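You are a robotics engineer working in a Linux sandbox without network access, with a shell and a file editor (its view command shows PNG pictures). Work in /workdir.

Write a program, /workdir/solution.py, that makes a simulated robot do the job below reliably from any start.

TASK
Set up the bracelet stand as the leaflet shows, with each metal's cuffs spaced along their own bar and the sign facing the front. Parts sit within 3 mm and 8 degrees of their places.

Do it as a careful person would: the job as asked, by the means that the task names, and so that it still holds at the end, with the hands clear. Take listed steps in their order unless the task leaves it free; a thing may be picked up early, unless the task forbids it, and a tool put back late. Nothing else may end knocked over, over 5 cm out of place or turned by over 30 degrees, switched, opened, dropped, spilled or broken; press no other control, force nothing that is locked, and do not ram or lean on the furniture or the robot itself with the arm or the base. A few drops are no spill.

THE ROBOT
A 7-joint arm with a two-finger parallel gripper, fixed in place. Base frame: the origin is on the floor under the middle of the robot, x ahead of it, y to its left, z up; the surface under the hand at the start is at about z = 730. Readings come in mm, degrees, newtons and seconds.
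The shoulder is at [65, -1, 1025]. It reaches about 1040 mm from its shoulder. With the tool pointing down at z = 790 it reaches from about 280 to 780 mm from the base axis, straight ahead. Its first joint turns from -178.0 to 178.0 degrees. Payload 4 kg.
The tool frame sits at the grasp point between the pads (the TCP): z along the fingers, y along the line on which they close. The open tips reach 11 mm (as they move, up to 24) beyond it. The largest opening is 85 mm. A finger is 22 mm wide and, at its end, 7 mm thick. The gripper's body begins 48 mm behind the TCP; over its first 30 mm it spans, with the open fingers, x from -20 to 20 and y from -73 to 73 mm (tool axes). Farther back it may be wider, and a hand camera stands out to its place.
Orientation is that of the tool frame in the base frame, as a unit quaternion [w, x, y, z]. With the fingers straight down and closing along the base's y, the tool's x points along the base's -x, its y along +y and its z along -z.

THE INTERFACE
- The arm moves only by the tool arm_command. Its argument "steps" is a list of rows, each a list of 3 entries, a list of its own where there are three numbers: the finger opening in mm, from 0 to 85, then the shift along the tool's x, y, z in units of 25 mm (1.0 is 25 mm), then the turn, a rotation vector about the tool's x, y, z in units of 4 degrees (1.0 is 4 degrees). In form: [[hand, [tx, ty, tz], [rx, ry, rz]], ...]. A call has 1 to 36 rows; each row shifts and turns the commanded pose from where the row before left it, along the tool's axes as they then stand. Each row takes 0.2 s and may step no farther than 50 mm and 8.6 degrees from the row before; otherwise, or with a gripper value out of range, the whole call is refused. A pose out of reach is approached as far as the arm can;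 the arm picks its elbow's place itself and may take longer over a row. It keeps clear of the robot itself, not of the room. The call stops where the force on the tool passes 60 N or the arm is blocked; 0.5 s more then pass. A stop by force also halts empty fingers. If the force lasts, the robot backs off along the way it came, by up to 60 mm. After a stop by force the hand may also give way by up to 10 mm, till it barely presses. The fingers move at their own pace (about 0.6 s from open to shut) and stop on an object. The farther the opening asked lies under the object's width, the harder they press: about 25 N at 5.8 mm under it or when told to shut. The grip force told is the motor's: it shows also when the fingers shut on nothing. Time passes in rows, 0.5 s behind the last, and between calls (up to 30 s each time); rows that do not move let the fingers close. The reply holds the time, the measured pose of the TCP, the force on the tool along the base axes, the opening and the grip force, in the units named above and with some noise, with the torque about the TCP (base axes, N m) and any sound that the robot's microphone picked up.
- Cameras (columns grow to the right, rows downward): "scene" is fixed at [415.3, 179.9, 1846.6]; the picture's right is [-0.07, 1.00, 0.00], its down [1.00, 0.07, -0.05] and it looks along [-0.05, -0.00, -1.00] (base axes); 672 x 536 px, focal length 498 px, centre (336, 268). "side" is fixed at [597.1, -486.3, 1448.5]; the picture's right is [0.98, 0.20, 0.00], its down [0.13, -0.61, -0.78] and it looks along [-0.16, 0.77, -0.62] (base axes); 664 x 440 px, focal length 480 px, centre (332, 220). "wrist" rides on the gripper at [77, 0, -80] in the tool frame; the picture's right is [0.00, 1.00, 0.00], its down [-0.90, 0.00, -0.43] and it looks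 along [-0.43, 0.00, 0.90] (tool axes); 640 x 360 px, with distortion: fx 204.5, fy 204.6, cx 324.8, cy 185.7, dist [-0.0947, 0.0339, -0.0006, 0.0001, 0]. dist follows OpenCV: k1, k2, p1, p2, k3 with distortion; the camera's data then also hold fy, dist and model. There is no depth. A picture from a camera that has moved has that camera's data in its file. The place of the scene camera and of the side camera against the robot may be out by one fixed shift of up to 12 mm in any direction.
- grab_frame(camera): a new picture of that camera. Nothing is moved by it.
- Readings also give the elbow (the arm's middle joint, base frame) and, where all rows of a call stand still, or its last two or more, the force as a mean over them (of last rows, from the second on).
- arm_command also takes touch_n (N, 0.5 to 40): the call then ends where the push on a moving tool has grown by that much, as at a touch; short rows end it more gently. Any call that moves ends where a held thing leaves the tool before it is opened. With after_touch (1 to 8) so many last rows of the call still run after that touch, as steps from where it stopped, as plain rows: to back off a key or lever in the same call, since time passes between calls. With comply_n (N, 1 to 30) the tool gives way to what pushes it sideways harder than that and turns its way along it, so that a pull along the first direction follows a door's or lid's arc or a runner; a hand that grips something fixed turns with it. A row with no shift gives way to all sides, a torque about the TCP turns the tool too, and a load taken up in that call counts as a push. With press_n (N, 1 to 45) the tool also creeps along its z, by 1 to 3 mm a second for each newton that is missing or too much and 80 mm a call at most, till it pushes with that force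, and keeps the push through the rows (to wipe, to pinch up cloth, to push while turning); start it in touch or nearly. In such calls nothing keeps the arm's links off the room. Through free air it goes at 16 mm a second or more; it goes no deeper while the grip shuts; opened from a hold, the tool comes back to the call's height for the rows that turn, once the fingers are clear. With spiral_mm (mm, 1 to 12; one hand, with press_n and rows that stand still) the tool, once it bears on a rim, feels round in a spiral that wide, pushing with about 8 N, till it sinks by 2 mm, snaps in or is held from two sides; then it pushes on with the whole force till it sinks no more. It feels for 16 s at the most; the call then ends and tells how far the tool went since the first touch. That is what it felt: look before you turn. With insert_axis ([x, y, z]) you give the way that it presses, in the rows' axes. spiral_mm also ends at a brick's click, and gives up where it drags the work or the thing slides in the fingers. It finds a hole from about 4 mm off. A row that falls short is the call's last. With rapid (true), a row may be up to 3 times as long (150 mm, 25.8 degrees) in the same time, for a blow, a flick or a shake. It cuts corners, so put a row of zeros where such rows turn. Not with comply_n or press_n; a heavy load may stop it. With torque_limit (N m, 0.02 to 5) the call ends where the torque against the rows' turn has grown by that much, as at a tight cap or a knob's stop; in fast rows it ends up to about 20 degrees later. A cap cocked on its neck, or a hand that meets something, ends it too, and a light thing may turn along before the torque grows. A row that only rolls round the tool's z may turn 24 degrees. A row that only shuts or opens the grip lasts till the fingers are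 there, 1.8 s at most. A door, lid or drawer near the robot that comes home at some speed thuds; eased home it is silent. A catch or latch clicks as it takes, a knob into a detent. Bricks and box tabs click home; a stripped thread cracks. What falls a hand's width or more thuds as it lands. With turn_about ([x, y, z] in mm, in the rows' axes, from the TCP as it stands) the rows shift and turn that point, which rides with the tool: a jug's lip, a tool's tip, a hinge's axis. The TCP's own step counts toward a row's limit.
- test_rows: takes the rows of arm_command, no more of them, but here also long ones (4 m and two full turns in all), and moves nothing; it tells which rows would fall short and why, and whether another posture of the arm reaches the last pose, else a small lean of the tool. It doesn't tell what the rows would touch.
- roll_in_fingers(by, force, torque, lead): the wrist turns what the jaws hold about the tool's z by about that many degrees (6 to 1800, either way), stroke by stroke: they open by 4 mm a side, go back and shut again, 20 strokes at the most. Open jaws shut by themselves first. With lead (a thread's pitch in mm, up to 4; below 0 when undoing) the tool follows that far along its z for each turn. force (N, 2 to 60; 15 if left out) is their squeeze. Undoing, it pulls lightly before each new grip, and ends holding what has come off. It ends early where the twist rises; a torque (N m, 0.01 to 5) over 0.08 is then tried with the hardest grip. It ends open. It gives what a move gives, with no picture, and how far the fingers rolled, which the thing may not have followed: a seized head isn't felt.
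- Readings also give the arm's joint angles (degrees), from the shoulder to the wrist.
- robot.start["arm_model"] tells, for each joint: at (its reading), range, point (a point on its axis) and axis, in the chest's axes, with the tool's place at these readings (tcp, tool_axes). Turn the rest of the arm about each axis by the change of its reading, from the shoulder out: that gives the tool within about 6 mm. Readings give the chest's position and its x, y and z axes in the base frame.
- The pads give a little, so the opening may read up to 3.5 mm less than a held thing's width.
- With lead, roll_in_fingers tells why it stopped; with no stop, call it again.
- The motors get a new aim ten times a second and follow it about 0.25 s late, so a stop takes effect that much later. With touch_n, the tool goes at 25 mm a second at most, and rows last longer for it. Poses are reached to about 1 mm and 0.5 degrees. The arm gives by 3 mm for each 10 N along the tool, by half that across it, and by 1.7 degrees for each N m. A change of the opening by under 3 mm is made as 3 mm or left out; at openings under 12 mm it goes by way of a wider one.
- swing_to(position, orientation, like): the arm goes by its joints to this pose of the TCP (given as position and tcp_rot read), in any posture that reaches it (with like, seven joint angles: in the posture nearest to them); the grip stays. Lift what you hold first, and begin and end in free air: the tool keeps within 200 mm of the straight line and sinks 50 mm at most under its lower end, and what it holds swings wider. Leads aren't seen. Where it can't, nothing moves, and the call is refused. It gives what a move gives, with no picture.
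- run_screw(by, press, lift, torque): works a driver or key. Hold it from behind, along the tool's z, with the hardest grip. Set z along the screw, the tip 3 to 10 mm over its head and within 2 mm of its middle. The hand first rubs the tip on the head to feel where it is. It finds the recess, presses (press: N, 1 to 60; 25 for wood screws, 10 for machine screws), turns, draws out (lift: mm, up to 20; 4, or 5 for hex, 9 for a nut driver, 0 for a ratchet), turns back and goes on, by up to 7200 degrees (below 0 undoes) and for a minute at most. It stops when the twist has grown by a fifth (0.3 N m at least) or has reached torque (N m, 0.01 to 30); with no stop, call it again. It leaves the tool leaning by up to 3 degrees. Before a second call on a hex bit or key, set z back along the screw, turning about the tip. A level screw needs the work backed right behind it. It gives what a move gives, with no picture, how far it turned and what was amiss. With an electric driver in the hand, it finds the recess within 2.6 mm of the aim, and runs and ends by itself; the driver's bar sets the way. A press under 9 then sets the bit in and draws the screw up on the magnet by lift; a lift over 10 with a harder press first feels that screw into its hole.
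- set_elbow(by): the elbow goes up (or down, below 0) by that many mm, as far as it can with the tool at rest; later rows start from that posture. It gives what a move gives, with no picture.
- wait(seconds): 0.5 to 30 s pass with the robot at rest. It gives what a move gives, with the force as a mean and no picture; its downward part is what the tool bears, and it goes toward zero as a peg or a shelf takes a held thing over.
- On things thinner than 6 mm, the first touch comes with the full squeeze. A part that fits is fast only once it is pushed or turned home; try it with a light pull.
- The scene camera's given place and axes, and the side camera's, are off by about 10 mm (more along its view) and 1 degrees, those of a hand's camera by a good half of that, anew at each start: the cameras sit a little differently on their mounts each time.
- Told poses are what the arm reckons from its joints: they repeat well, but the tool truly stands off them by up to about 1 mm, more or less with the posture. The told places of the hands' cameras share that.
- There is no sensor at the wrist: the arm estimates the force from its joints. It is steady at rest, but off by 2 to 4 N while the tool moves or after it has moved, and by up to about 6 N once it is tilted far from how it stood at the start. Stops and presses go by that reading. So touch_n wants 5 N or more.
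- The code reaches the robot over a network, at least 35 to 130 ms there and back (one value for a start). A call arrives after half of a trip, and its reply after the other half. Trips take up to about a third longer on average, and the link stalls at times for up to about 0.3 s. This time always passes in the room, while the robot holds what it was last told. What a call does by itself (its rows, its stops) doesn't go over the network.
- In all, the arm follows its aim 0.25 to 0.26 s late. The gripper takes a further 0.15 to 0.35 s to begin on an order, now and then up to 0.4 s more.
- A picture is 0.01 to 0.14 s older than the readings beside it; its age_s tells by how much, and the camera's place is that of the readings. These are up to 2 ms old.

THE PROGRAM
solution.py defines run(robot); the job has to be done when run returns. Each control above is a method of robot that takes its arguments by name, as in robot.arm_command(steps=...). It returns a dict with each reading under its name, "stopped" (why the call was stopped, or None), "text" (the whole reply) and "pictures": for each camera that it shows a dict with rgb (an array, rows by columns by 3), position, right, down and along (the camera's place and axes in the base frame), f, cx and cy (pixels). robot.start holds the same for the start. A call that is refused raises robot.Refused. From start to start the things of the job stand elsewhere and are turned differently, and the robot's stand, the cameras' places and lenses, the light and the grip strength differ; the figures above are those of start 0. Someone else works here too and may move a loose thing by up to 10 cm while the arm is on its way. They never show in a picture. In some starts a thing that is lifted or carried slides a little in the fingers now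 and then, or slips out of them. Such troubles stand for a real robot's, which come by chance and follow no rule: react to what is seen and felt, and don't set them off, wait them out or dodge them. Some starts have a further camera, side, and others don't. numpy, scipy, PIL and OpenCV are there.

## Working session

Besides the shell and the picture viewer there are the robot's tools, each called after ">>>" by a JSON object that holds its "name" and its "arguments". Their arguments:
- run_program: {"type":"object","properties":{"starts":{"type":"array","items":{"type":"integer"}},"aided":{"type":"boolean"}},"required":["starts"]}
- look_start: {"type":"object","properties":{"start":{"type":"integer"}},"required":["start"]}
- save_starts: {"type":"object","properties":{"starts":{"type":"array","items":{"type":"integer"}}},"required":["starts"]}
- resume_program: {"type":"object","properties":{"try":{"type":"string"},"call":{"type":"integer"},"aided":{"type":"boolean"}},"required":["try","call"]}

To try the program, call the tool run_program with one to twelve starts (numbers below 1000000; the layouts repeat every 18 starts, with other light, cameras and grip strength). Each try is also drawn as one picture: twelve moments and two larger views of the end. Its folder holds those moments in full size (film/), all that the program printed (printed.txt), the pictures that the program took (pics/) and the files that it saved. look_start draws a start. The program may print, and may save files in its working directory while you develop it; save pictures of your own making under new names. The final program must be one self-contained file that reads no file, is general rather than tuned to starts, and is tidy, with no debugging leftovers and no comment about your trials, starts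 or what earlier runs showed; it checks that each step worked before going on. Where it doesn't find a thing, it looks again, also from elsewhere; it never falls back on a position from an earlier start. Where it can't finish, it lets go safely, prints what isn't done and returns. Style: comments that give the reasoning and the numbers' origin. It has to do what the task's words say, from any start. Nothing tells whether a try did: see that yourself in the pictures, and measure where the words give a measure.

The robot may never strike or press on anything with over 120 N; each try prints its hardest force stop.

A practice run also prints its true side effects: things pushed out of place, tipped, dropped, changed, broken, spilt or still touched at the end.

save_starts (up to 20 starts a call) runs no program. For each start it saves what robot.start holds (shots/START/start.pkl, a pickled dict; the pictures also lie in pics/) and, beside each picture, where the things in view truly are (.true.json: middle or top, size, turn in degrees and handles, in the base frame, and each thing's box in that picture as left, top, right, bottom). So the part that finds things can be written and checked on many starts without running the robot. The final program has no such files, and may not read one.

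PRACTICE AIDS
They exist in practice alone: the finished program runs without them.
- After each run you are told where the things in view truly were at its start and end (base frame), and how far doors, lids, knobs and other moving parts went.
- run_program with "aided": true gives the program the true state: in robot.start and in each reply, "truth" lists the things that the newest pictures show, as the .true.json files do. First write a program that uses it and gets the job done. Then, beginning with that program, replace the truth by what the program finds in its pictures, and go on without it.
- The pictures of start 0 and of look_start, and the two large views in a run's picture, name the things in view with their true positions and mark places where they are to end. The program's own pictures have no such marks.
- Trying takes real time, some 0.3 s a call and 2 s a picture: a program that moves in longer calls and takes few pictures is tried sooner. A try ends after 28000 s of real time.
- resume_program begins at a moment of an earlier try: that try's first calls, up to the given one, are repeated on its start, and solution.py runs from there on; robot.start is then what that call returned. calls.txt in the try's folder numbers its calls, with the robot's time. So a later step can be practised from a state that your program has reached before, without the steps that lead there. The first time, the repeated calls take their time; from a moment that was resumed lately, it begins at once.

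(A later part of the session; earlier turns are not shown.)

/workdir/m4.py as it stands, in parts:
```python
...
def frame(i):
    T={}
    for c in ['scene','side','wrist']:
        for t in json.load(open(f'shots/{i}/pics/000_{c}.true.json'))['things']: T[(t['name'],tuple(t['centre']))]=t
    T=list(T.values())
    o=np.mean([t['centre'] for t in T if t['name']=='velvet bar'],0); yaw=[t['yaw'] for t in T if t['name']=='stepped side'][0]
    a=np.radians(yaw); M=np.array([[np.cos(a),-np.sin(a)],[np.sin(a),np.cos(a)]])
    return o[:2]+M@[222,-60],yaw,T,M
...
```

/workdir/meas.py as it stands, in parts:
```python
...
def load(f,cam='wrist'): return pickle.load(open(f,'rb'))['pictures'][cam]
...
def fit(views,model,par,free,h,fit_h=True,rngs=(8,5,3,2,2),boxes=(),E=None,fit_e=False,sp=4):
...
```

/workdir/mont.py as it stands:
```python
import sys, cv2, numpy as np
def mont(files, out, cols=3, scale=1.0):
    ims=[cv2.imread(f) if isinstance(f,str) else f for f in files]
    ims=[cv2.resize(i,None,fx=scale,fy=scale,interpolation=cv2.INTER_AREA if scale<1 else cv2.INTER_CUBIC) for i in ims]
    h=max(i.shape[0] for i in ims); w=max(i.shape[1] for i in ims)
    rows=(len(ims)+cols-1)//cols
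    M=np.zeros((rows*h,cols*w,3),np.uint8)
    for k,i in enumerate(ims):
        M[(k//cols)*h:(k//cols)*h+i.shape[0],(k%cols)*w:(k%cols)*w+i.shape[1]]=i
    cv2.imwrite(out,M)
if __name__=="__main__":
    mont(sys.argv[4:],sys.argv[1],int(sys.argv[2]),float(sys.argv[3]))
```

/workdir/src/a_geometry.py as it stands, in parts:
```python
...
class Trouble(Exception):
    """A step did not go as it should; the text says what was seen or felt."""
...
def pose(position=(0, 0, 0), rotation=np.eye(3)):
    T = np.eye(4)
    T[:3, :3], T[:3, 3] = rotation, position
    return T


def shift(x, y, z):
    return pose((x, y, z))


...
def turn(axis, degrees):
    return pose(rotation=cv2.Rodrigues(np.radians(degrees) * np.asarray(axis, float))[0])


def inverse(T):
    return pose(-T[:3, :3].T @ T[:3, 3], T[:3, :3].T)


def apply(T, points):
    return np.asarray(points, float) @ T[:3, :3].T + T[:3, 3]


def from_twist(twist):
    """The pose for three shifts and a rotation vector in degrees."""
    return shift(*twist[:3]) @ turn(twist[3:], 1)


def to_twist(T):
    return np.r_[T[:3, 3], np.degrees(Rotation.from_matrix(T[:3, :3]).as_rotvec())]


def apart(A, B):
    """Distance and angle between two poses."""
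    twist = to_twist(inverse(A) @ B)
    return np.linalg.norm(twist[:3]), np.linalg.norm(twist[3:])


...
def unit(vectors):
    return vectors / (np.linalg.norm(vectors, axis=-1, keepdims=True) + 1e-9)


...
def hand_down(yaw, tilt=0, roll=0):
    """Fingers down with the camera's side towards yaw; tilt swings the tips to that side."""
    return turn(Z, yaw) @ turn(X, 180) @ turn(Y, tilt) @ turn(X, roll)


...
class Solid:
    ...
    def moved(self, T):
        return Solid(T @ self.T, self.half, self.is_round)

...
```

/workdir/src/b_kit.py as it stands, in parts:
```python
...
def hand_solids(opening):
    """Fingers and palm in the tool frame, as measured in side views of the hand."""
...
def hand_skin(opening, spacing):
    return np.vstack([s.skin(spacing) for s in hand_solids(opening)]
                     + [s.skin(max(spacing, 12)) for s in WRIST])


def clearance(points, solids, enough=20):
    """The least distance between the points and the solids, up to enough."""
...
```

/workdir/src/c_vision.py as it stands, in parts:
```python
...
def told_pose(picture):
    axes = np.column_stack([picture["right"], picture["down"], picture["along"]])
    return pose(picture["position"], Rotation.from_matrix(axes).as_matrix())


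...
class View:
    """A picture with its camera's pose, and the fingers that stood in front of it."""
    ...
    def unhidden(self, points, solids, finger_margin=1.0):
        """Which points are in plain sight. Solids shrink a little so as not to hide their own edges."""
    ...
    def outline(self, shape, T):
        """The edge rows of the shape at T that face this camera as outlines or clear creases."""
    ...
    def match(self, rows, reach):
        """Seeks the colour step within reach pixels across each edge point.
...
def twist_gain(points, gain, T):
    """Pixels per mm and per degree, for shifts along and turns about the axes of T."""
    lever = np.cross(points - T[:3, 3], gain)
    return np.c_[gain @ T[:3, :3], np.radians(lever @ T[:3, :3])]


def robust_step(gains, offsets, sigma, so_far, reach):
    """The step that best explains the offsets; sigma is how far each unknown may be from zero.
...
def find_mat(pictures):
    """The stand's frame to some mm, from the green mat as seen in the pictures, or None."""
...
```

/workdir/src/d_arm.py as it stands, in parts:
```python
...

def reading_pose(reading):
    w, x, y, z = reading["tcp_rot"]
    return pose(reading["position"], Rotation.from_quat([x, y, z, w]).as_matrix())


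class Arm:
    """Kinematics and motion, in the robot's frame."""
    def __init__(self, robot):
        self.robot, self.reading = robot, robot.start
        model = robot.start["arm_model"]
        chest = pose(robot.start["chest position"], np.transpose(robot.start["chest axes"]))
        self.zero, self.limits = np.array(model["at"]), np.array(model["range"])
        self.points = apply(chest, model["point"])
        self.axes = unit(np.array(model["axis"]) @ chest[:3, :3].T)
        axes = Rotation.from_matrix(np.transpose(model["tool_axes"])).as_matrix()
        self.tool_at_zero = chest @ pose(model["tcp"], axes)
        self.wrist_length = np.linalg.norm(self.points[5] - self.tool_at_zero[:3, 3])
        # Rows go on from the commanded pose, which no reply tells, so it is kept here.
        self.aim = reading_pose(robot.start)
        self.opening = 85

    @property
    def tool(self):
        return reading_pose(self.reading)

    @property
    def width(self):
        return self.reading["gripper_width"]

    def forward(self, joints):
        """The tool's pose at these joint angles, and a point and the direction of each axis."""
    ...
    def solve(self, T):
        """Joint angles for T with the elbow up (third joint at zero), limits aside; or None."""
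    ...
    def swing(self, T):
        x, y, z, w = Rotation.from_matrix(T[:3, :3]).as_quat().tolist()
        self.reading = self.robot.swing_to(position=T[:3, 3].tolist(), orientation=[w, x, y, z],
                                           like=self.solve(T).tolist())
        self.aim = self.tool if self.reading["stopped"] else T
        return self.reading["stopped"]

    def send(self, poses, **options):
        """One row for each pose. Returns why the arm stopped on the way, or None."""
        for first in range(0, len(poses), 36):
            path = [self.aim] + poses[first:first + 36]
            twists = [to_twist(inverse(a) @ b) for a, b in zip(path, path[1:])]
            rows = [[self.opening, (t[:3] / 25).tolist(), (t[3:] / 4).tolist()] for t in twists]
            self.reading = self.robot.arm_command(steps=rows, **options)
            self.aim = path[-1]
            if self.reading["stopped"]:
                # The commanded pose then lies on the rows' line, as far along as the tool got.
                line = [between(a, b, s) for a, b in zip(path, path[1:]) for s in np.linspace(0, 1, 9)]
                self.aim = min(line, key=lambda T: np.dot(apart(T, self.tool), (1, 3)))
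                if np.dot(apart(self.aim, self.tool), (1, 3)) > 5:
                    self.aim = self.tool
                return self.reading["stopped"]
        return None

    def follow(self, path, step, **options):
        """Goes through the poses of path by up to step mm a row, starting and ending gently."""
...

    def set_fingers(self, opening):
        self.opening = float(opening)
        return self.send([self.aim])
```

View /workdir/v/a.png

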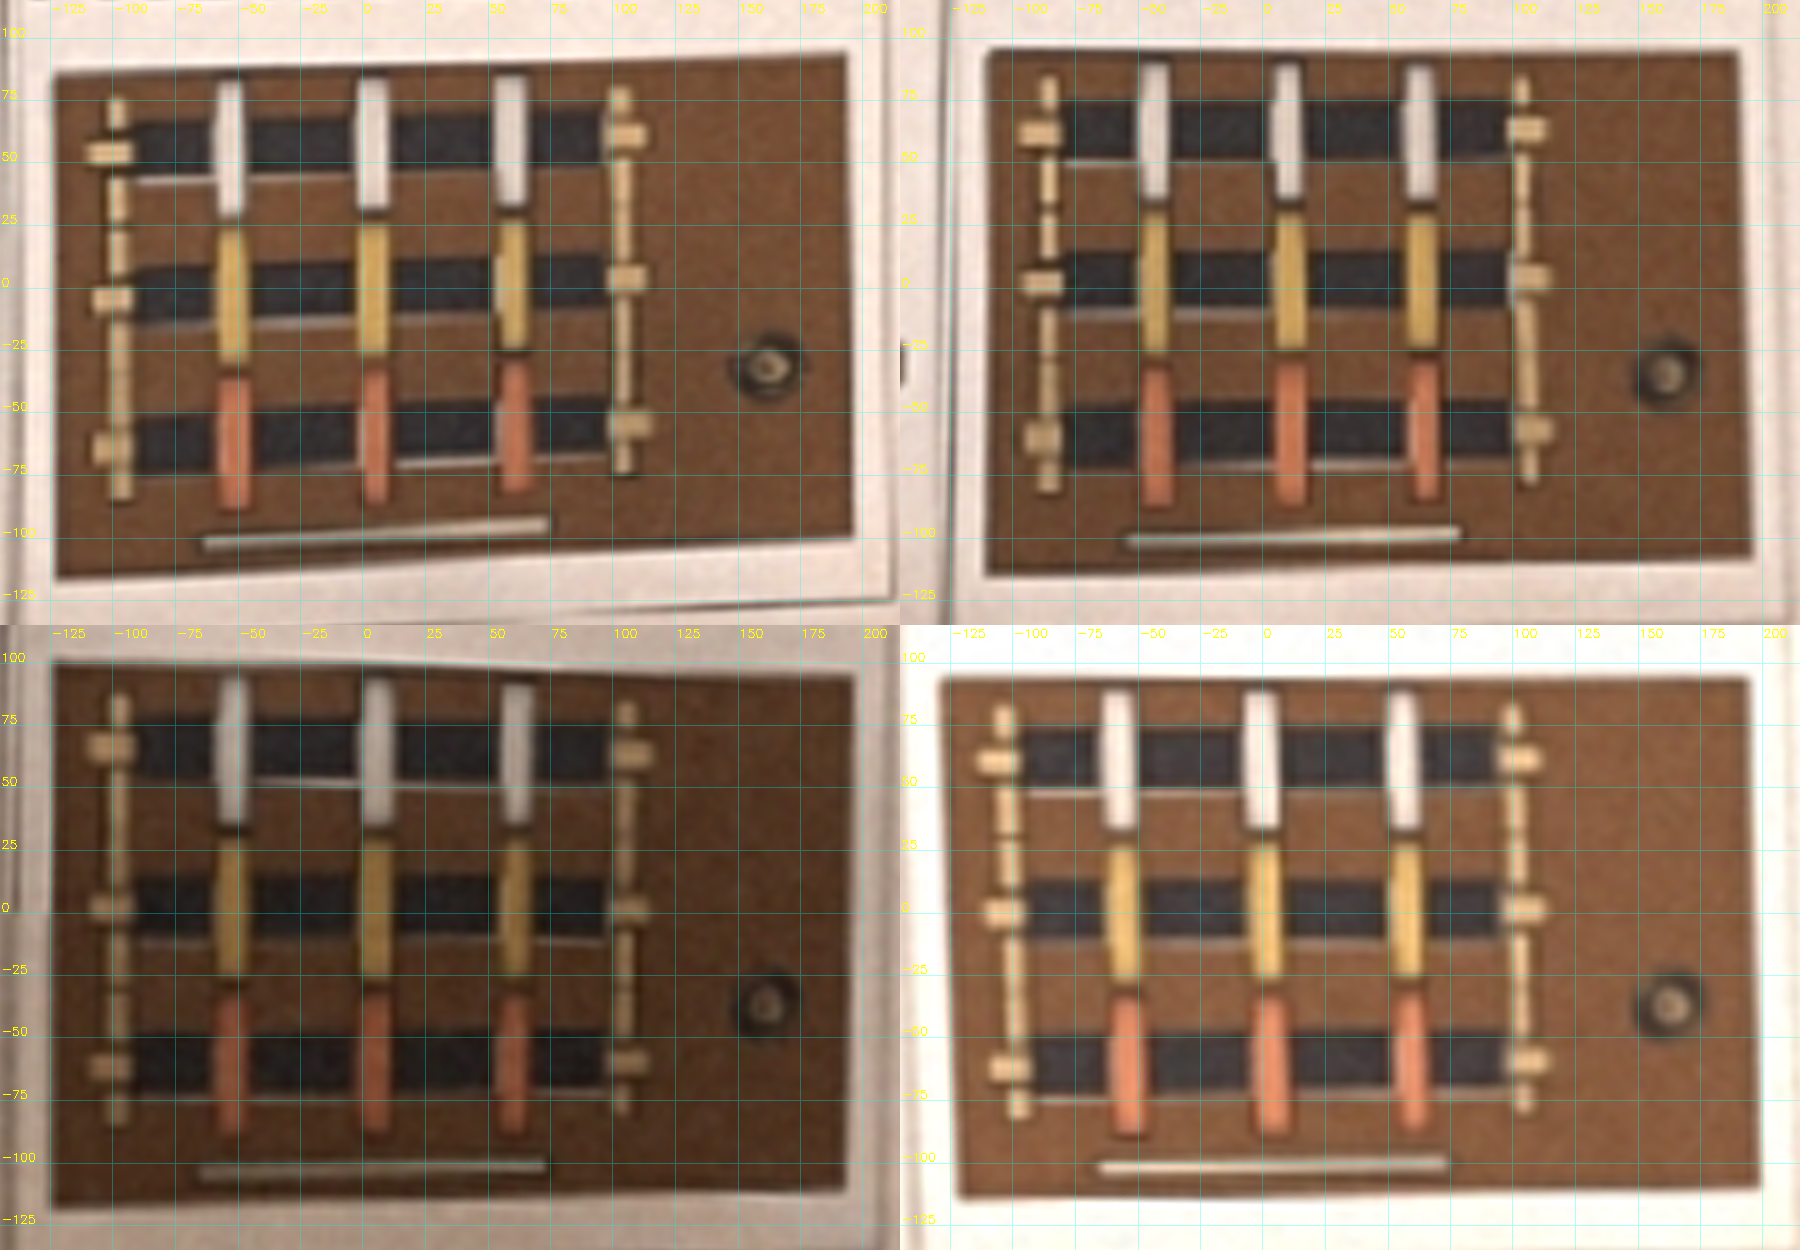

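```bash
cd /workdir && python3 mont.py v/a.png 3 1 runs/007_start7/{a,b,c,d,e}.png && python3 - <<'E'
import pickle,numpy as np
s=pickle.load(open('/workdir/shots/3/start.pkl','rb'))
for k,v in s.items():
    if k!='pictures': print(k,v)
print({k:(v if k!='rgb' else v.shape) for k,v in s['pictures']['wrist'].items()})
for i in range(18):
    s=pickle.load(open(f'/workdir/shots/{i}/start.pkl','rb')); print(i,s['position'],s['tcp_rot'],s['joint angles'],list(s['pictures']),s['chest position'])
E
cat runs/007_start7/printed.txt | tail -30; cat runs/007_start7/calls.txt | tail -5; head -c 1500 shots/0/pics/000_side.true.json
```

```text
stopped None
text clock: 0.0
position: [432.2, 200.6, 979.8]
tcp_rot: [0.001, 0.001, 1.0, 0.0]
ft_force: [0.0, 0.0, 0.0]
moment: [0.0, 0.0, 0.0]
gripper_width: 85.2
gripper_force: 0.0
joint angles: [0.0, 24.2, -40.3, 95.0, 16.8, 66.9, 135.5]
elbow: [227.8, -6.8, 1410.1]
chest position: [0.0, 0.0, 1024.8]
chest axes: [[1.0, 0.0, 0.0], [0.0, 1.0, 0.0], [0.0, 0.0, 1.0]]
clock 0.0
position [432.2, 200.6, 979.8]
tcp_rot [0.001, 0.001, 1.0, 0.0]
ft_force [0.0, 0.0, 0.0]
moment [0.0, 0.0, 0.0]
gripper_width 85.2
gripper_force 0.0
joint angles [0.0, 24.2, -40.3, 95.0, 16.8, 66.9, 135.5]
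elbow [227.8, -6.8, 1410.1]
chest position [0.0, 0.0, 1024.8]
chest axes [[1.0, 0.0, 0.0], [0.0, 1.0, 0.0], [0.0, 0.0, 1.0]]
arm_model {'at': [-0.04, 24.16, -40.25, 95.0, 16.75, 66.89, 135.54], 'range': [[-175.0, 175.0], [-126.0, 126.0], [-175.0, 175.0], [2.0, 145.0], [-175.0, 175.0], [-117.0, 117.0], [-175.0, 175.0]], 'point': [[60.0, 0.0, -128.4], [60.0, -5.4, 0.0], [146.1, -11.8, 192.0], [228.4, -7.0, 385.6], [361.9, 131.9, 305.8], [431.6, 200.2, 264.5], [431.8, 200.5, 97.0]], 'axis': [[0.0, 0.0, 1.0], [0.0007, 1.0, 0.0], [-0.4093, 0.0003, -0.9124], [-0.5891, 0.7636, 0.2645], [-0.6584, -0.6433, 0.3907], [-0.6991, 0.715, -0.0009], [-0.0021, -0.0008, 1.0]], 'slides': [False, False, False, False, False, False, False], 'tcp': [432.1, 200.6, -45.0], 'tool_axes': [[-1.0, 0.0018, -0.0021], [0.0018, 1.0, 0.0008], [0.0021, 0.0008, -1.0]]}
{'position': array([ 353.9,  200.4, 1059.2]), 'right': array([2.1e-03, 1.0e+00, 9.0e-04]), 'down': array([ 0.9019, -0.0024,  0.432 ]), 'along': array([ 4.320e-01, -1.000e-04, -9.019e-01]), 'f': 204.5, 'cx': 324.8, 'cy': 185.7, 'fy': 204.6, 'dist': array([-0.0947,  0.0339, -0.0006,  0.0001,  0.    ]), 'model': 'radial', 'age_s': 0.131, 'rgb': (360, 640, 3)}
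0 [160.8, 402.0, 1003.1] [0.0, 0.0, 1.0, 0.0] [74.4, 16.9, -1.7, 94.6, 0.5, 68.5, 103.7] ['scene', 'wrist', 'side'] [-0.1, 0.1, 1024.8]
1 [180.1, 413.5, 1033.4] [-0.004, 0.001, 1.0, -0.001] [73.5, 17.7, 0.3, 87.5, -0.5, 74.9, 106.8] ['scene', 'wrist', 'side'] [0.1, -0.0, 1024.7]
2 [459.9, 7.3, 1023.1] [0.001, 0.0, 1.0, 0.0] [127.2, -42.2, 86.5, 96.2, 42.2, 87.7, 136.0] ['scene', 'wrist', 'side'] [0.0, -0.1, 1024.7]
3 [432.2, 200.6, 979.8] [0.001, 0.001, 1.0, 0.0] [0.0, 24.2, -40.3, 95.0, 16.8, 66.9, 135.5] ['scene', 'wrist', 'side'] [0.0, 0.0, 1024.8]
4 [279.3, 365.5, 1046.7] [0.0, 0.0, 1.0, 0.001] [58.3, 16.6, -0.7, 86.6, 0.2, 76.7, 121.0] ['scene', 'wrist', 'side'] [-0.1, -0.0, 1024.8]
5 [484.0, -247.4, 997.6] [0.0, 0.0, 1.0, 0.0] [-12.4, 28.2, 29.0, 81.1, -13.8, 74.2, -137.8] ['scene', 'wrist', 'side'] [0.1, 0.1, 1024.6]
6 [208.3, -410.2, 1014.9] [0.0, 0.0, 1.0, 0.0] [-69.7, 19.0, 0.8, 89.2, -0.3, 71.8, -109.4] ['scene', 'wrist', 'side'] [-0.1, 0.0, 1024.8]
7 [240.0, -351.9, 1023.0] [0.0, 0.0, 1.0, 0.0] [-63.3, 13.5, -0.2, 95.4, 0.0, 71.1, -116.9] ['scene', 'wrist', 'side'] [-0.0, -0.0, 1024.9]
8 [448.7, 100.8, 1051.9] [0.0, -0.001, 1.0, 0.0] [-29.3, 24.7, -64.7, 88.8, 22.5, 80.8, 143.0] ['scene', 'wrist', 'side'] [-0.0, 0.1, 1024.7]
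9 [481.8, -142.2, 1012.5] [0.0, 0.0, 1.0, 0.0] [10.3, 23.4, 42.7, 88.8, -16.2, 74.2, -145.5] ['scene', 'wrist', 'side'] [0.1, 0.2, 1024.9]
10 [459.4, -142.1, 1070.7] [0.0, -0.001, 1.0, 0.0] [4.8, 16.7, 33.9, 84.4, -9.3, 81.6, -150.7] ['scene', 'wrist', 'side'] [-0.0, 0.0, 1024.8]
11 [493.7, -227.0, 1026.6] [0.0, -0.001, 1.0, 0.0] [-5.8, 27.9, 36.1, 77.7, -16.3, 79.5, -138.3] ['scene', 'wrist', 'side'] [0.1, -0.1, 1024.8]
12 [472.4, -268.7, 1030.3] [-0.001, -0.001, 1.0, -0.001] [-15.1, 27.3, 29.6, 76.5, -13.2, 79.6, -135.6] ['scene', 'wrist', 'side'] [0.0, 0.0, 1024.8]
13 [469.7, -33.8, 1072.5] [0.0, 0.0, 1.0, 0.0] [123.9, -43.2, 81.9, 87.1, 43.1, 97.6, 142.1] ['scene', 'wrist', 'side'] [-0.1, 0.1, 1024.9]
14 [446.6, 102.1, 1044.6] [0.0, 0.0, 1.0, -0.001] [-27.3, 23.1, -60.5, 90.3, 20.5, 78.6, 144.7] ['scene', 'wrist', 'side'] [0.0, -0.1, 1024.7]
15 [460.3, -13.9, 1081.5] [0.002, 0.001, 1.0, 0.001] [125.2, -42.7, 79.4, 87.7, 42.5, 98.7, 138.4] ['scene', 'wrist', 'side'] [0.0, 0.2, 1024.7]
16 [280.0, -364.8, 1035.1] [0.0, 0.0, 1.0, 0.0] [-59.0, 16.9, 0.1, 88.3, -0.1, 74.7, -120.9] ['scene', 'wrist', 'side'] [0.1, -0.1, 1024.9]
17 [371.3, 201.0, 991.6] [0.0, 0.0, 1.0, 0.0] [5.6, 14.8, -33.7, 102.7, 9.0, 65.1, 137.8] ['scene', 'wrist', 'side'] [0.0, 0.1, 1025.0]
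clock: 69.5
position: [433.6, -143.3, 854.5]
tcp_rot: [-0.001, 1.0, -0.002, 0.002]
ft_force: [-2.9, -0.3, 2.2]
moment: [0.21, -0.15, 0.14]
gripper_width: 8.6
gripper_force: 34.2
joint angles: [-22.9, 27.1, -2.2, 111.5, 1.2, 41.2, 19.9]
elbow: [234.2, -79.1, 1400.0]
joints allow a turn about the tool's z of: [260.0, -220.0]
chest position: [-0.0, -0.0, 1024.9]
chest axes: [[1.0, 0.0, 0.0], [0.0, 1.0, 0.0], [0.0, 0.0, 1.0]]
stopped in row 21: the force on the tool changed by as much as was asked; the commanded pose now lies on the row's line, as far along as the tool got
raw 4 [0 0 0] [0 0 0] {'press_n': 10, 'spiral_mm': 3} moved [-1.31 -1.69  0.7 ] [-0.23  0.46 -0.46] [-6.2, -2.6, 8.9] [-0.26, -0.65, 0.03] None 9.4 34.4 86.7 33.29
clock: 86.7
position: [432.3, -141.6, 853.8]
tcp_rot: [0.001, 1.0, 0.002, 0.006]
ft_force: [-6.2, -2.6, 8.9]
mean force: [-2.07, -1.18, 7.02]
moment: [-0.26, -0.65, 0.03]
gripper_width: 9.4
gripper_force: 34.4
joint angles: [-22.8, 26.7, -2.2, 112.4, 1.2, 40.2, 20.1]
elbow: [232.2, -78.2, 1400.9]
joints allow a turn about the tool's z of: [260.0, -220.0]
the tool went since the first touch: [-1.2, 1.6, -0.6]
chest position: [-0.2, -0.0, 1024.9]
chest axes: [[1.0, 0.0, 0.0002], [0.0, 1.0, 0.0], [-0.0002, 0.0, 1.0]]
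raw 1 [0 0 0] [0 0 0] {} moved [-0.   0.2  0. ] [0. 0. 0.] [-1.9, -0.6, 0.8] [0.16, -0.27, 0.0] None 24.5 0.0 88.3 2.55
go [ 433. -143.  957.] err [ 0.9  0.9 -4.1] [0.57 0.11 0.23] None [-1.8, -0.4, 0.7] 24.5 [-23.3, 18.5, -2.5, 102.5, 0.3, 59.4, 21.0] [] 90.3
60 69.5 s arm_command
61 86.7 s arm_command
62 86.7 s grab_frame
63 88.3 s arm_command
64 90.3 s arm_command
{"time_s": 0.0, "things": [{"name": "stepped side", "centre": [182.0, 583.0, 811.0], "size": [9.0, 170.0, 144.0], "yaw": -45.0, "tilt": 0, "foot_top_z": [739.0, 882.0], "box": [230, 108, 289, 171]}, {"name": "stepped side", "centre": [216.0, 549.0, 811.0], "size": [9.0, 170.0, 144.0], "yaw": -45.0, "tilt": 0, "foot_top_z": [739.0, 882.0], "box": [238, 115, 300, 180]}, {"name": "velvet bar", "centre": [245.0, 506.0, 751.0], "size": [224.0, 24.0, 24.0], "yaw": 45.0, "tilt": 0, "foot_top_z": [739.0, 763.0], "box": [236, 164, 315, 197]}, {"name": "velvet bar", "centre": [284.0, 467.0, 751.0], "size": [224.0, 24.0, 24.0], "yaw": 45.0, "tilt": 0, "foot_top_z": [739.0, 763.0], "box": [245, 173, 327, 208]}, {"name": "velvet bar", "centre": [323.0, 428.0, 751.0], "size": [224.0, 24.0, 24.0], "yaw": 45.0, "tilt": 0, "foot_top_z": [739.0, 763.0], "box": [256, 183, 339, 220]}, {"name": "copper cuff", "centre": [657.0, 52.0, 776.0], "size": [13.0, 58.0, 54.0], "yaw": -45.0, "tilt": 0, "foot_top_z": [749.0, 803.0], "box": [418, 325, 449, 357]}, {"name": "copper cuff", "centre": [552.0, 15.0, 776.0], "size": [13.0, 58.0, 54.0], "yaw": -45.0, "tilt": 0, "foot_top_z": [749.0, 803.0], "box": [352, 333, 385, 365]}, {"name": "copper cuff", "centre": [762.0, 88.0, 776.0], "size": [13.0, 58.0, 54.0], "yaw": -45.0, "tilt": 0, "foot_top_z": [749.0, 803.0], "box": [482, 318, 512, 350]}, {"name": "brass cuff", "centre": [620.0, -53.0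, 776.0], "size": [13.0, 58.0, 54.0], "yaw": -45.0, "tilt": 0, "foot_
```

View /workdir/v/a.png

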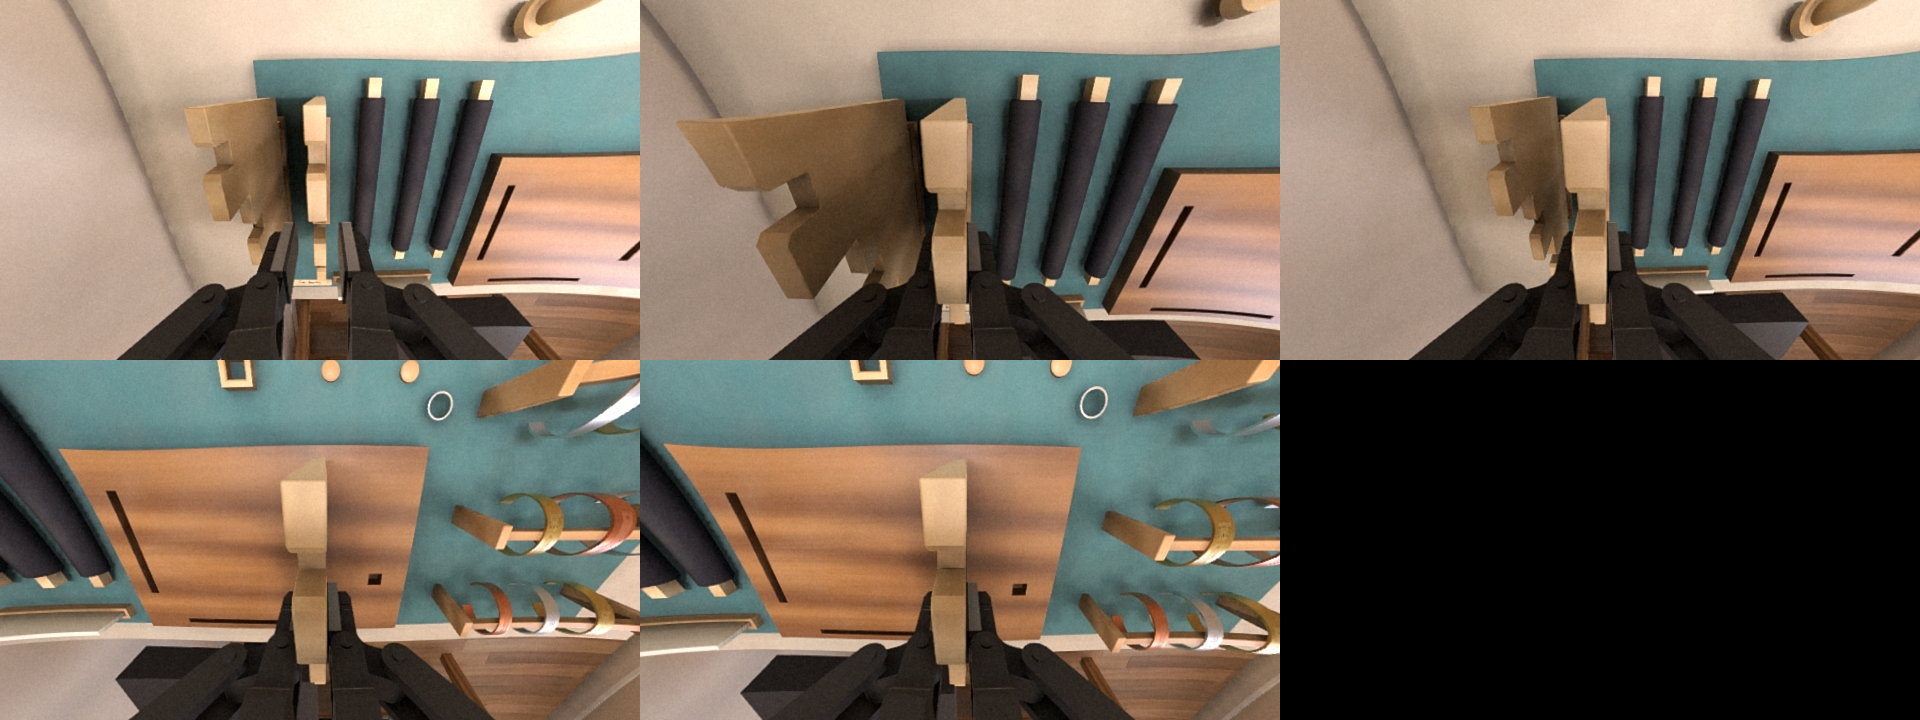

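```bash
cd /workdir && python3 - <<'E'
import re
s=open('src/d_arm.py').read()
s=s.replace('''def reading_pose(reading):
    w, x, y, z = reading["tcp_rot"]
    return pose(reading["position"], Rotation.from_quat([x, y, z, w]).as_matrix())


''','')
s=s.replace('''        self.aim = reading_pose(robot.start)
        self.opening = 85

    @property
    def tool(self):
        return reading_pose(self.reading)

    @property
    def width(self):
        return self.reading["gripper_width"]
''','''        self.aim = self.tool = pose(robot.start["position"], self.tool_at_zero[:3, :3])
        self.opening = 85

    @property
    def width(self):
        return self.reading["gripper_width"]

    def note(self, reading):
        w, x, y, z = reading["tcp_rot"]
        self.reading = reading
        self.tool = pose(reading["position"], Rotation.from_quat([x, y, z, w]).as_matrix())
''')
s=s.replace('''        self.reading = self.robot.swing_to(position=T[:3, 3].tolist(), orientation=[w, x, y, z],
                                           like=self.solve(T).tolist())
''','''        self.note(self.robot.swing_to(position=T[:3, 3].tolist(), orientation=[w, x, y, z],
                                      like=self.solve(T).tolist()))
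''')
s=s.replace("self.reading = self.robot.arm_command(steps=rows, **options)","self.note(self.robot.arm_command(steps=rows, **options))")
s=s.replace('''    def set_fingers(self, opening):
''','''    def raise_elbow(self):
        """Rows that turn the wrist let the elbow drift aside; the plans count on it being up."""
        if abs(self.reading["joint angles"][2]) > 12:
            self.note(self.robot.set_elbow(by=60))

    def set_fingers(self, opening):
''')
open('src/d_arm.py','w').write(s)
E
cat > src/e_bench.py <<'E'
# ---------------------------------------------------------------- the bench

class Bench:
    """What is known of the table, and looks and moves in the stand's frame."""

    def __init__(self, robot):
        self.robot, self.arm = robot, Arm(robot)
        self.told_mount = inverse(self.arm.tool) @ told_pose(robot.start["pictures"]["wrist"])
        self.mount_error = np.eye(4)
        self.frame = self.surveyed_frame = None      # the stand's frame in the robot's
        self.things = []
        self.held = self.in_hand = None              # the part in the fingers, its pose in the tool

    @property
    def tool(self):
        return inverse(self.frame) @ self.arm.tool

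    @property
    def aim(self):
        return inverse(self.frame) @ self.arm.aim

    @property
    def mount(self):
        return self.told_mount @ self.mount_error

    def solids(self, but=()):
        """The solids of all loose things whose places are known."""
        if self.held:
            self.held.T = self.tool @ self.in_hand
        return [s for thing in self.things if thing not in but for s in thing.solids()]

    def obstacles(self, but=()):
        return self.solids(but) + FIXTURES.solids + SURROUNDINGS

    # ------------------------------------------------------------ looking

    def picture(self, camera="wrist"):
        picture = self.robot.grab_frame(camera=camera)["pictures"][camera]
        if camera == "wrist":                        # fresher than the reading after the last move
            self.arm.tool = told_pose(picture) @ inverse(self.told_mount)
        return picture

    def view(self, picture, tool=None):
        """The hand camera's picture in the stand's frame; with tool, the view it would have there."""
        if tool is None:
            tool = inverse(self.frame) @ told_pose(picture) @ inverse(self.told_mount)
        fingers = [s.moved(tool) for s in hand_solids(round(self.arm.width))]
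        return View(picture, tool @ self.mount, fingers)

    def look(self):
        """Takes a picture, and sets the frame right for this spot by the fixed things in it.

        The tool truly stands up to 1 mm off its told pose, and differently in each posture.
        """
        picture = self.picture()
        self.frame = self.surveyed_frame
        T = fit(FIXTURES, np.eye(4), [self.view(picture)], self.solids(),
                (0.7, 0.7, 0.7, 0.1, 0.1, 0.1), self.tool, (3, 2, 1.5))[0]
        self.frame = self.surveyed_frame @ T
        return self.view(picture)

    def viewpoint(self, target, distance, yaw, tilt=0):
        """The tool's pose that has the target a little over the picture's middle, off the fingers."""
        T = hand_down(yaw, tilt)
        return pose(target - apply(T @ self.mount, distance * unit(np.array([0, -0.15, 1])))) @ T

    def calibrate(self, pictures):
        """Finds the frame and the camera's error on its mount together, from the fixed things.

        Each picture may also be off by a shift of its own, the arm's error in that posture.
        Returns the share of the edge points that ended on edges.
        """
        count = len(pictures)
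        sigma = np.r_[20, 20, 3, 0.1, 0.1, 3, 8, 8, 8, 1, 1, 1, np.full(3 * count, 0.4)]
        unknown, start = np.zeros(len(sigma)), self.frame
        for reach in (12, 9, 6, 4, 2.5, 1.5, 1.5):
            gains, offsets, seen = [], [], 0
            for k, picture in enumerate(pictures):
                view = self.view(picture)
                view.camera = shift(*-unknown[12 + 3 * k:15 + 3 * k]) @ view.camera
                rows = view.outline(FIXTURES, np.eye(4))
                rows = rows[view.unhidden(rows[:, :3], self.solids() + FIXTURES.solids, 4)]
                found, offset, gain = view.match(rows, reach)
                points, gain = rows[found, :3], gain[found]
                gains.append(np.hstack([twist_gain(points, gain, np.eye(4)),
                                        -twist_gain(points, gain, view.camera),
                                        np.kron(np.eye(count)[k], gain)]))
                offsets.append(offset[found])
                seen += len(rows)
            offsets = np.concatenate(offsets)
            unknown += robust_step(np.vstack(gains), offsets, sigma, unknown, reach)
            self.frame = self.surveyed_frame = start @ from_twist(unknown[:6])
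            self.mount_error = from_twist(unknown[6:12])
        return np.sum(np.abs(offsets) < 1) / max(seen, 1)

    # ------------------------------------------------------------ moving

    def posture(self, T):
        return self.arm.posture(self.frame @ T)

    def room(self, poses, opening, obstacles, load=(), spacing=8):
        """The least clearance of the hand, and of the points that it carries, at these poses."""
        points = np.vstack([hand_skin(round(opening), spacing), *load])
        return min(clearance(apply(T, points), obstacles) for T in poses)

    def move(self, path, step, touch=None):
        """Goes through the poses of path; with touch (N), returns whether it met something."""
        options = {"touch_n": touch} if touch else {}
        stopped = self.arm.follow([self.frame @ T for T in path], step, **options)
        if stopped and not touch:
            raise Trouble(f"the arm stopped on its way: {stopped}")
        return bool(stopped)

    def miss(self):
        """The shift that makes up for where the tool has come to rest beside its aim."""
        return pose(np.clip((self.aim - self.tool)[:3, 3], -1, 1) * (1, 1, 0))

    def raised(self, T, height):
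        """T lifted to that height, or as near it as the arm reaches, and the joint angles there."""
        lift = max(height - T[2, 3], 0)
        for less in np.arange(0, lift, 15):
            joints = self.posture(up(lift - less) @ T)
            if joints is not None:
                return up(lift - less) @ T, joints
        return T, self.arm.solve(self.frame @ T)

    def route(self, goal):
        """Straight up, across and straight down to goal: the lowest such way that is clear.

        The way across is even in the joint angles, so the wrist never turns the wrong way round.
        """
        load = [apply(self.in_hand, self.held.shape.skin)] if self.held else []
        obstacles, opening = self.obstacles([self.held]), max(self.arm.width, self.arm.opening)
        best = (5, None)                             # less room than 5 mm is no way at all
        for height in range(int(min(self.aim[2, 3], goal[2, 3])), 420, 15):
            (a, joints_a), (b, joints_b) = self.raised(self.aim, height), self.raised(goal, height)
            if joints_a is None or joints_b is None:
                break
            count = 2 + int(np.dot(apart(a, b), (1, 3)) / 20)
            across = [inverse(self.frame) @ self.arm.forward(joints)[0]
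                      for joints in np.linspace(joints_a, joints_b, count)[1:-1]]
            room = self.room([a, b], opening, obstacles, load)
            if room > best[0]:
                room = min(room, self.room([a, *across], opening, obstacles, load))
            if room > best[0]:
                best = (room, [a, *across, b, goal])
            if room >= 15:                           # covers the corners that the arm cuts
                break
        if best[1] is None:
            raise Trouble("there is no clear way for the hand")
        return best[1]

    def travel(self, goal):
        """Takes the hand to goal, with a halt over the start and over the goal."""
        lifted, *across, _ = self.route(goal)
        step = 30 if self.held else 45
        if apart(lifted, self.aim)[0] > 1:
            self.move([lifted], step)
        self.move(across, step)
        if apart(goal, self.aim)[0] > 1:
            self.move([goal], step)
        self.arm.raise_elbow()

    def visit(self, viewpoints):
        """Travels to the first of the viewpoints that is in reach and clear; tells if there was one."""
        obstacles = self.obstacles()
        for T in viewpoints:
            if self.posture(T) is not None and self.room([T, up(40) @ T], self.arm.width, obstacles) > 15:
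                self.travel(T)
                return True
        return False
E
cat > build.py <<'E'
import glob,sys
s='\n\n'.join(open(f).read().rstrip('\n')+'\n' for f in sorted(glob.glob('/workdir/src/[a-y]_*.py')))
open('/workdir/core.py','w').write(s)
if len(sys.argv)>1 and sys.argv[1]=='final': open('/workdir/solution.py','w').write(s)
elif len(sys.argv)>1: open('/workdir/solution.py','w').write(s+'\n\n'+'\n'.join(open(f).read() for f in sys.argv[1:]))
E
python3 build.py && cat > t1.py <<'E'
from core import *
import pickle,time
from m4 import frame
for i in range(18):
    o,yaw,T,M=frame(i); s=pickle.load(open(f'shots/{i}/start.pkl','rb'))['pictures']
    true=shift(*o,757)@turn(Z,yaw)
    out=[]
    for cams in (['scene'],['scene','side','wrist']):
        t=time.time(); F=find_mat([s[c] for c in cams])
        out.append(None if F is None else to_twist(inverse(true)@F)[[0,1,5]].round(1))
    print(i,out,round(time.time()-t,1))
E
python3 t1.py
```

```text
0 [array([ 6.4,  7. , -0. ]), array([6.4, 1.3, 0.5])] 0.7
1 [array([-9.9,  7.7, -0. ]), array([-1.4,  4.8, -0.5])] 0.7
2 [array([  3.6, -12.8,  -0. ]), array([ 0.7, -4.3, -0.5])] 0.7
3 [array([ 5.9,  8.9, -0. ]), array([ 0.3,  8.9, -0.5])] 0.7
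4 [array([-8.9, 11. , -0. ]), array([-11.8,   8.1,  -0.5])] 0.7
5 [array([ 7., -9., -0.]), array([ 7., -5., -0.])] 0.7
6 [array([-25.,   1.,  -1.]), array([-9. ,  1. , -1.5])] 0.7
7 [array([ 13., -17.,   1.]), array([ 5. ,  3. , -0.5])] 0.8
8 [array([-9.2, -4.3, -0. ]), array([-6.3, -1.5, -0.5])] 0.8
9 [array([ 19.8, -12.1,  -1. ]), array([ 5.7, -9.3, -1.5])] 0.7
10 [array([  7. , -13. ,  -0.5]), array([  7. , -13. ,  -0.5])] 0.8
11 [array([-9.,  5.,  1.]), array([-1. ,  5. ,  0.5])] 0.9
12 [array([-1. , 17. , -0.5]), array([11. , 13. , -0.5])] 0.7
13 [array([ 3., -5.,  1.]), array([-1., -5., -0.])] 0.6
14 [array([-1.6, 29.6,  1.5]), array([ 1.2,  4.1, -1.5])] 0.6
15 [array([-17.,   1.,  -1.]), array([-13.,  -3.,  -0.])] 0.6
16 [array([ 7. ,  7. , -0.5]), array([ 3. ,  7. , -0.5])] 0.6
17 [array([-17. ,  -5. ,  -0.5]), array([-13.,  -5.,  -0.])] 0.6
```

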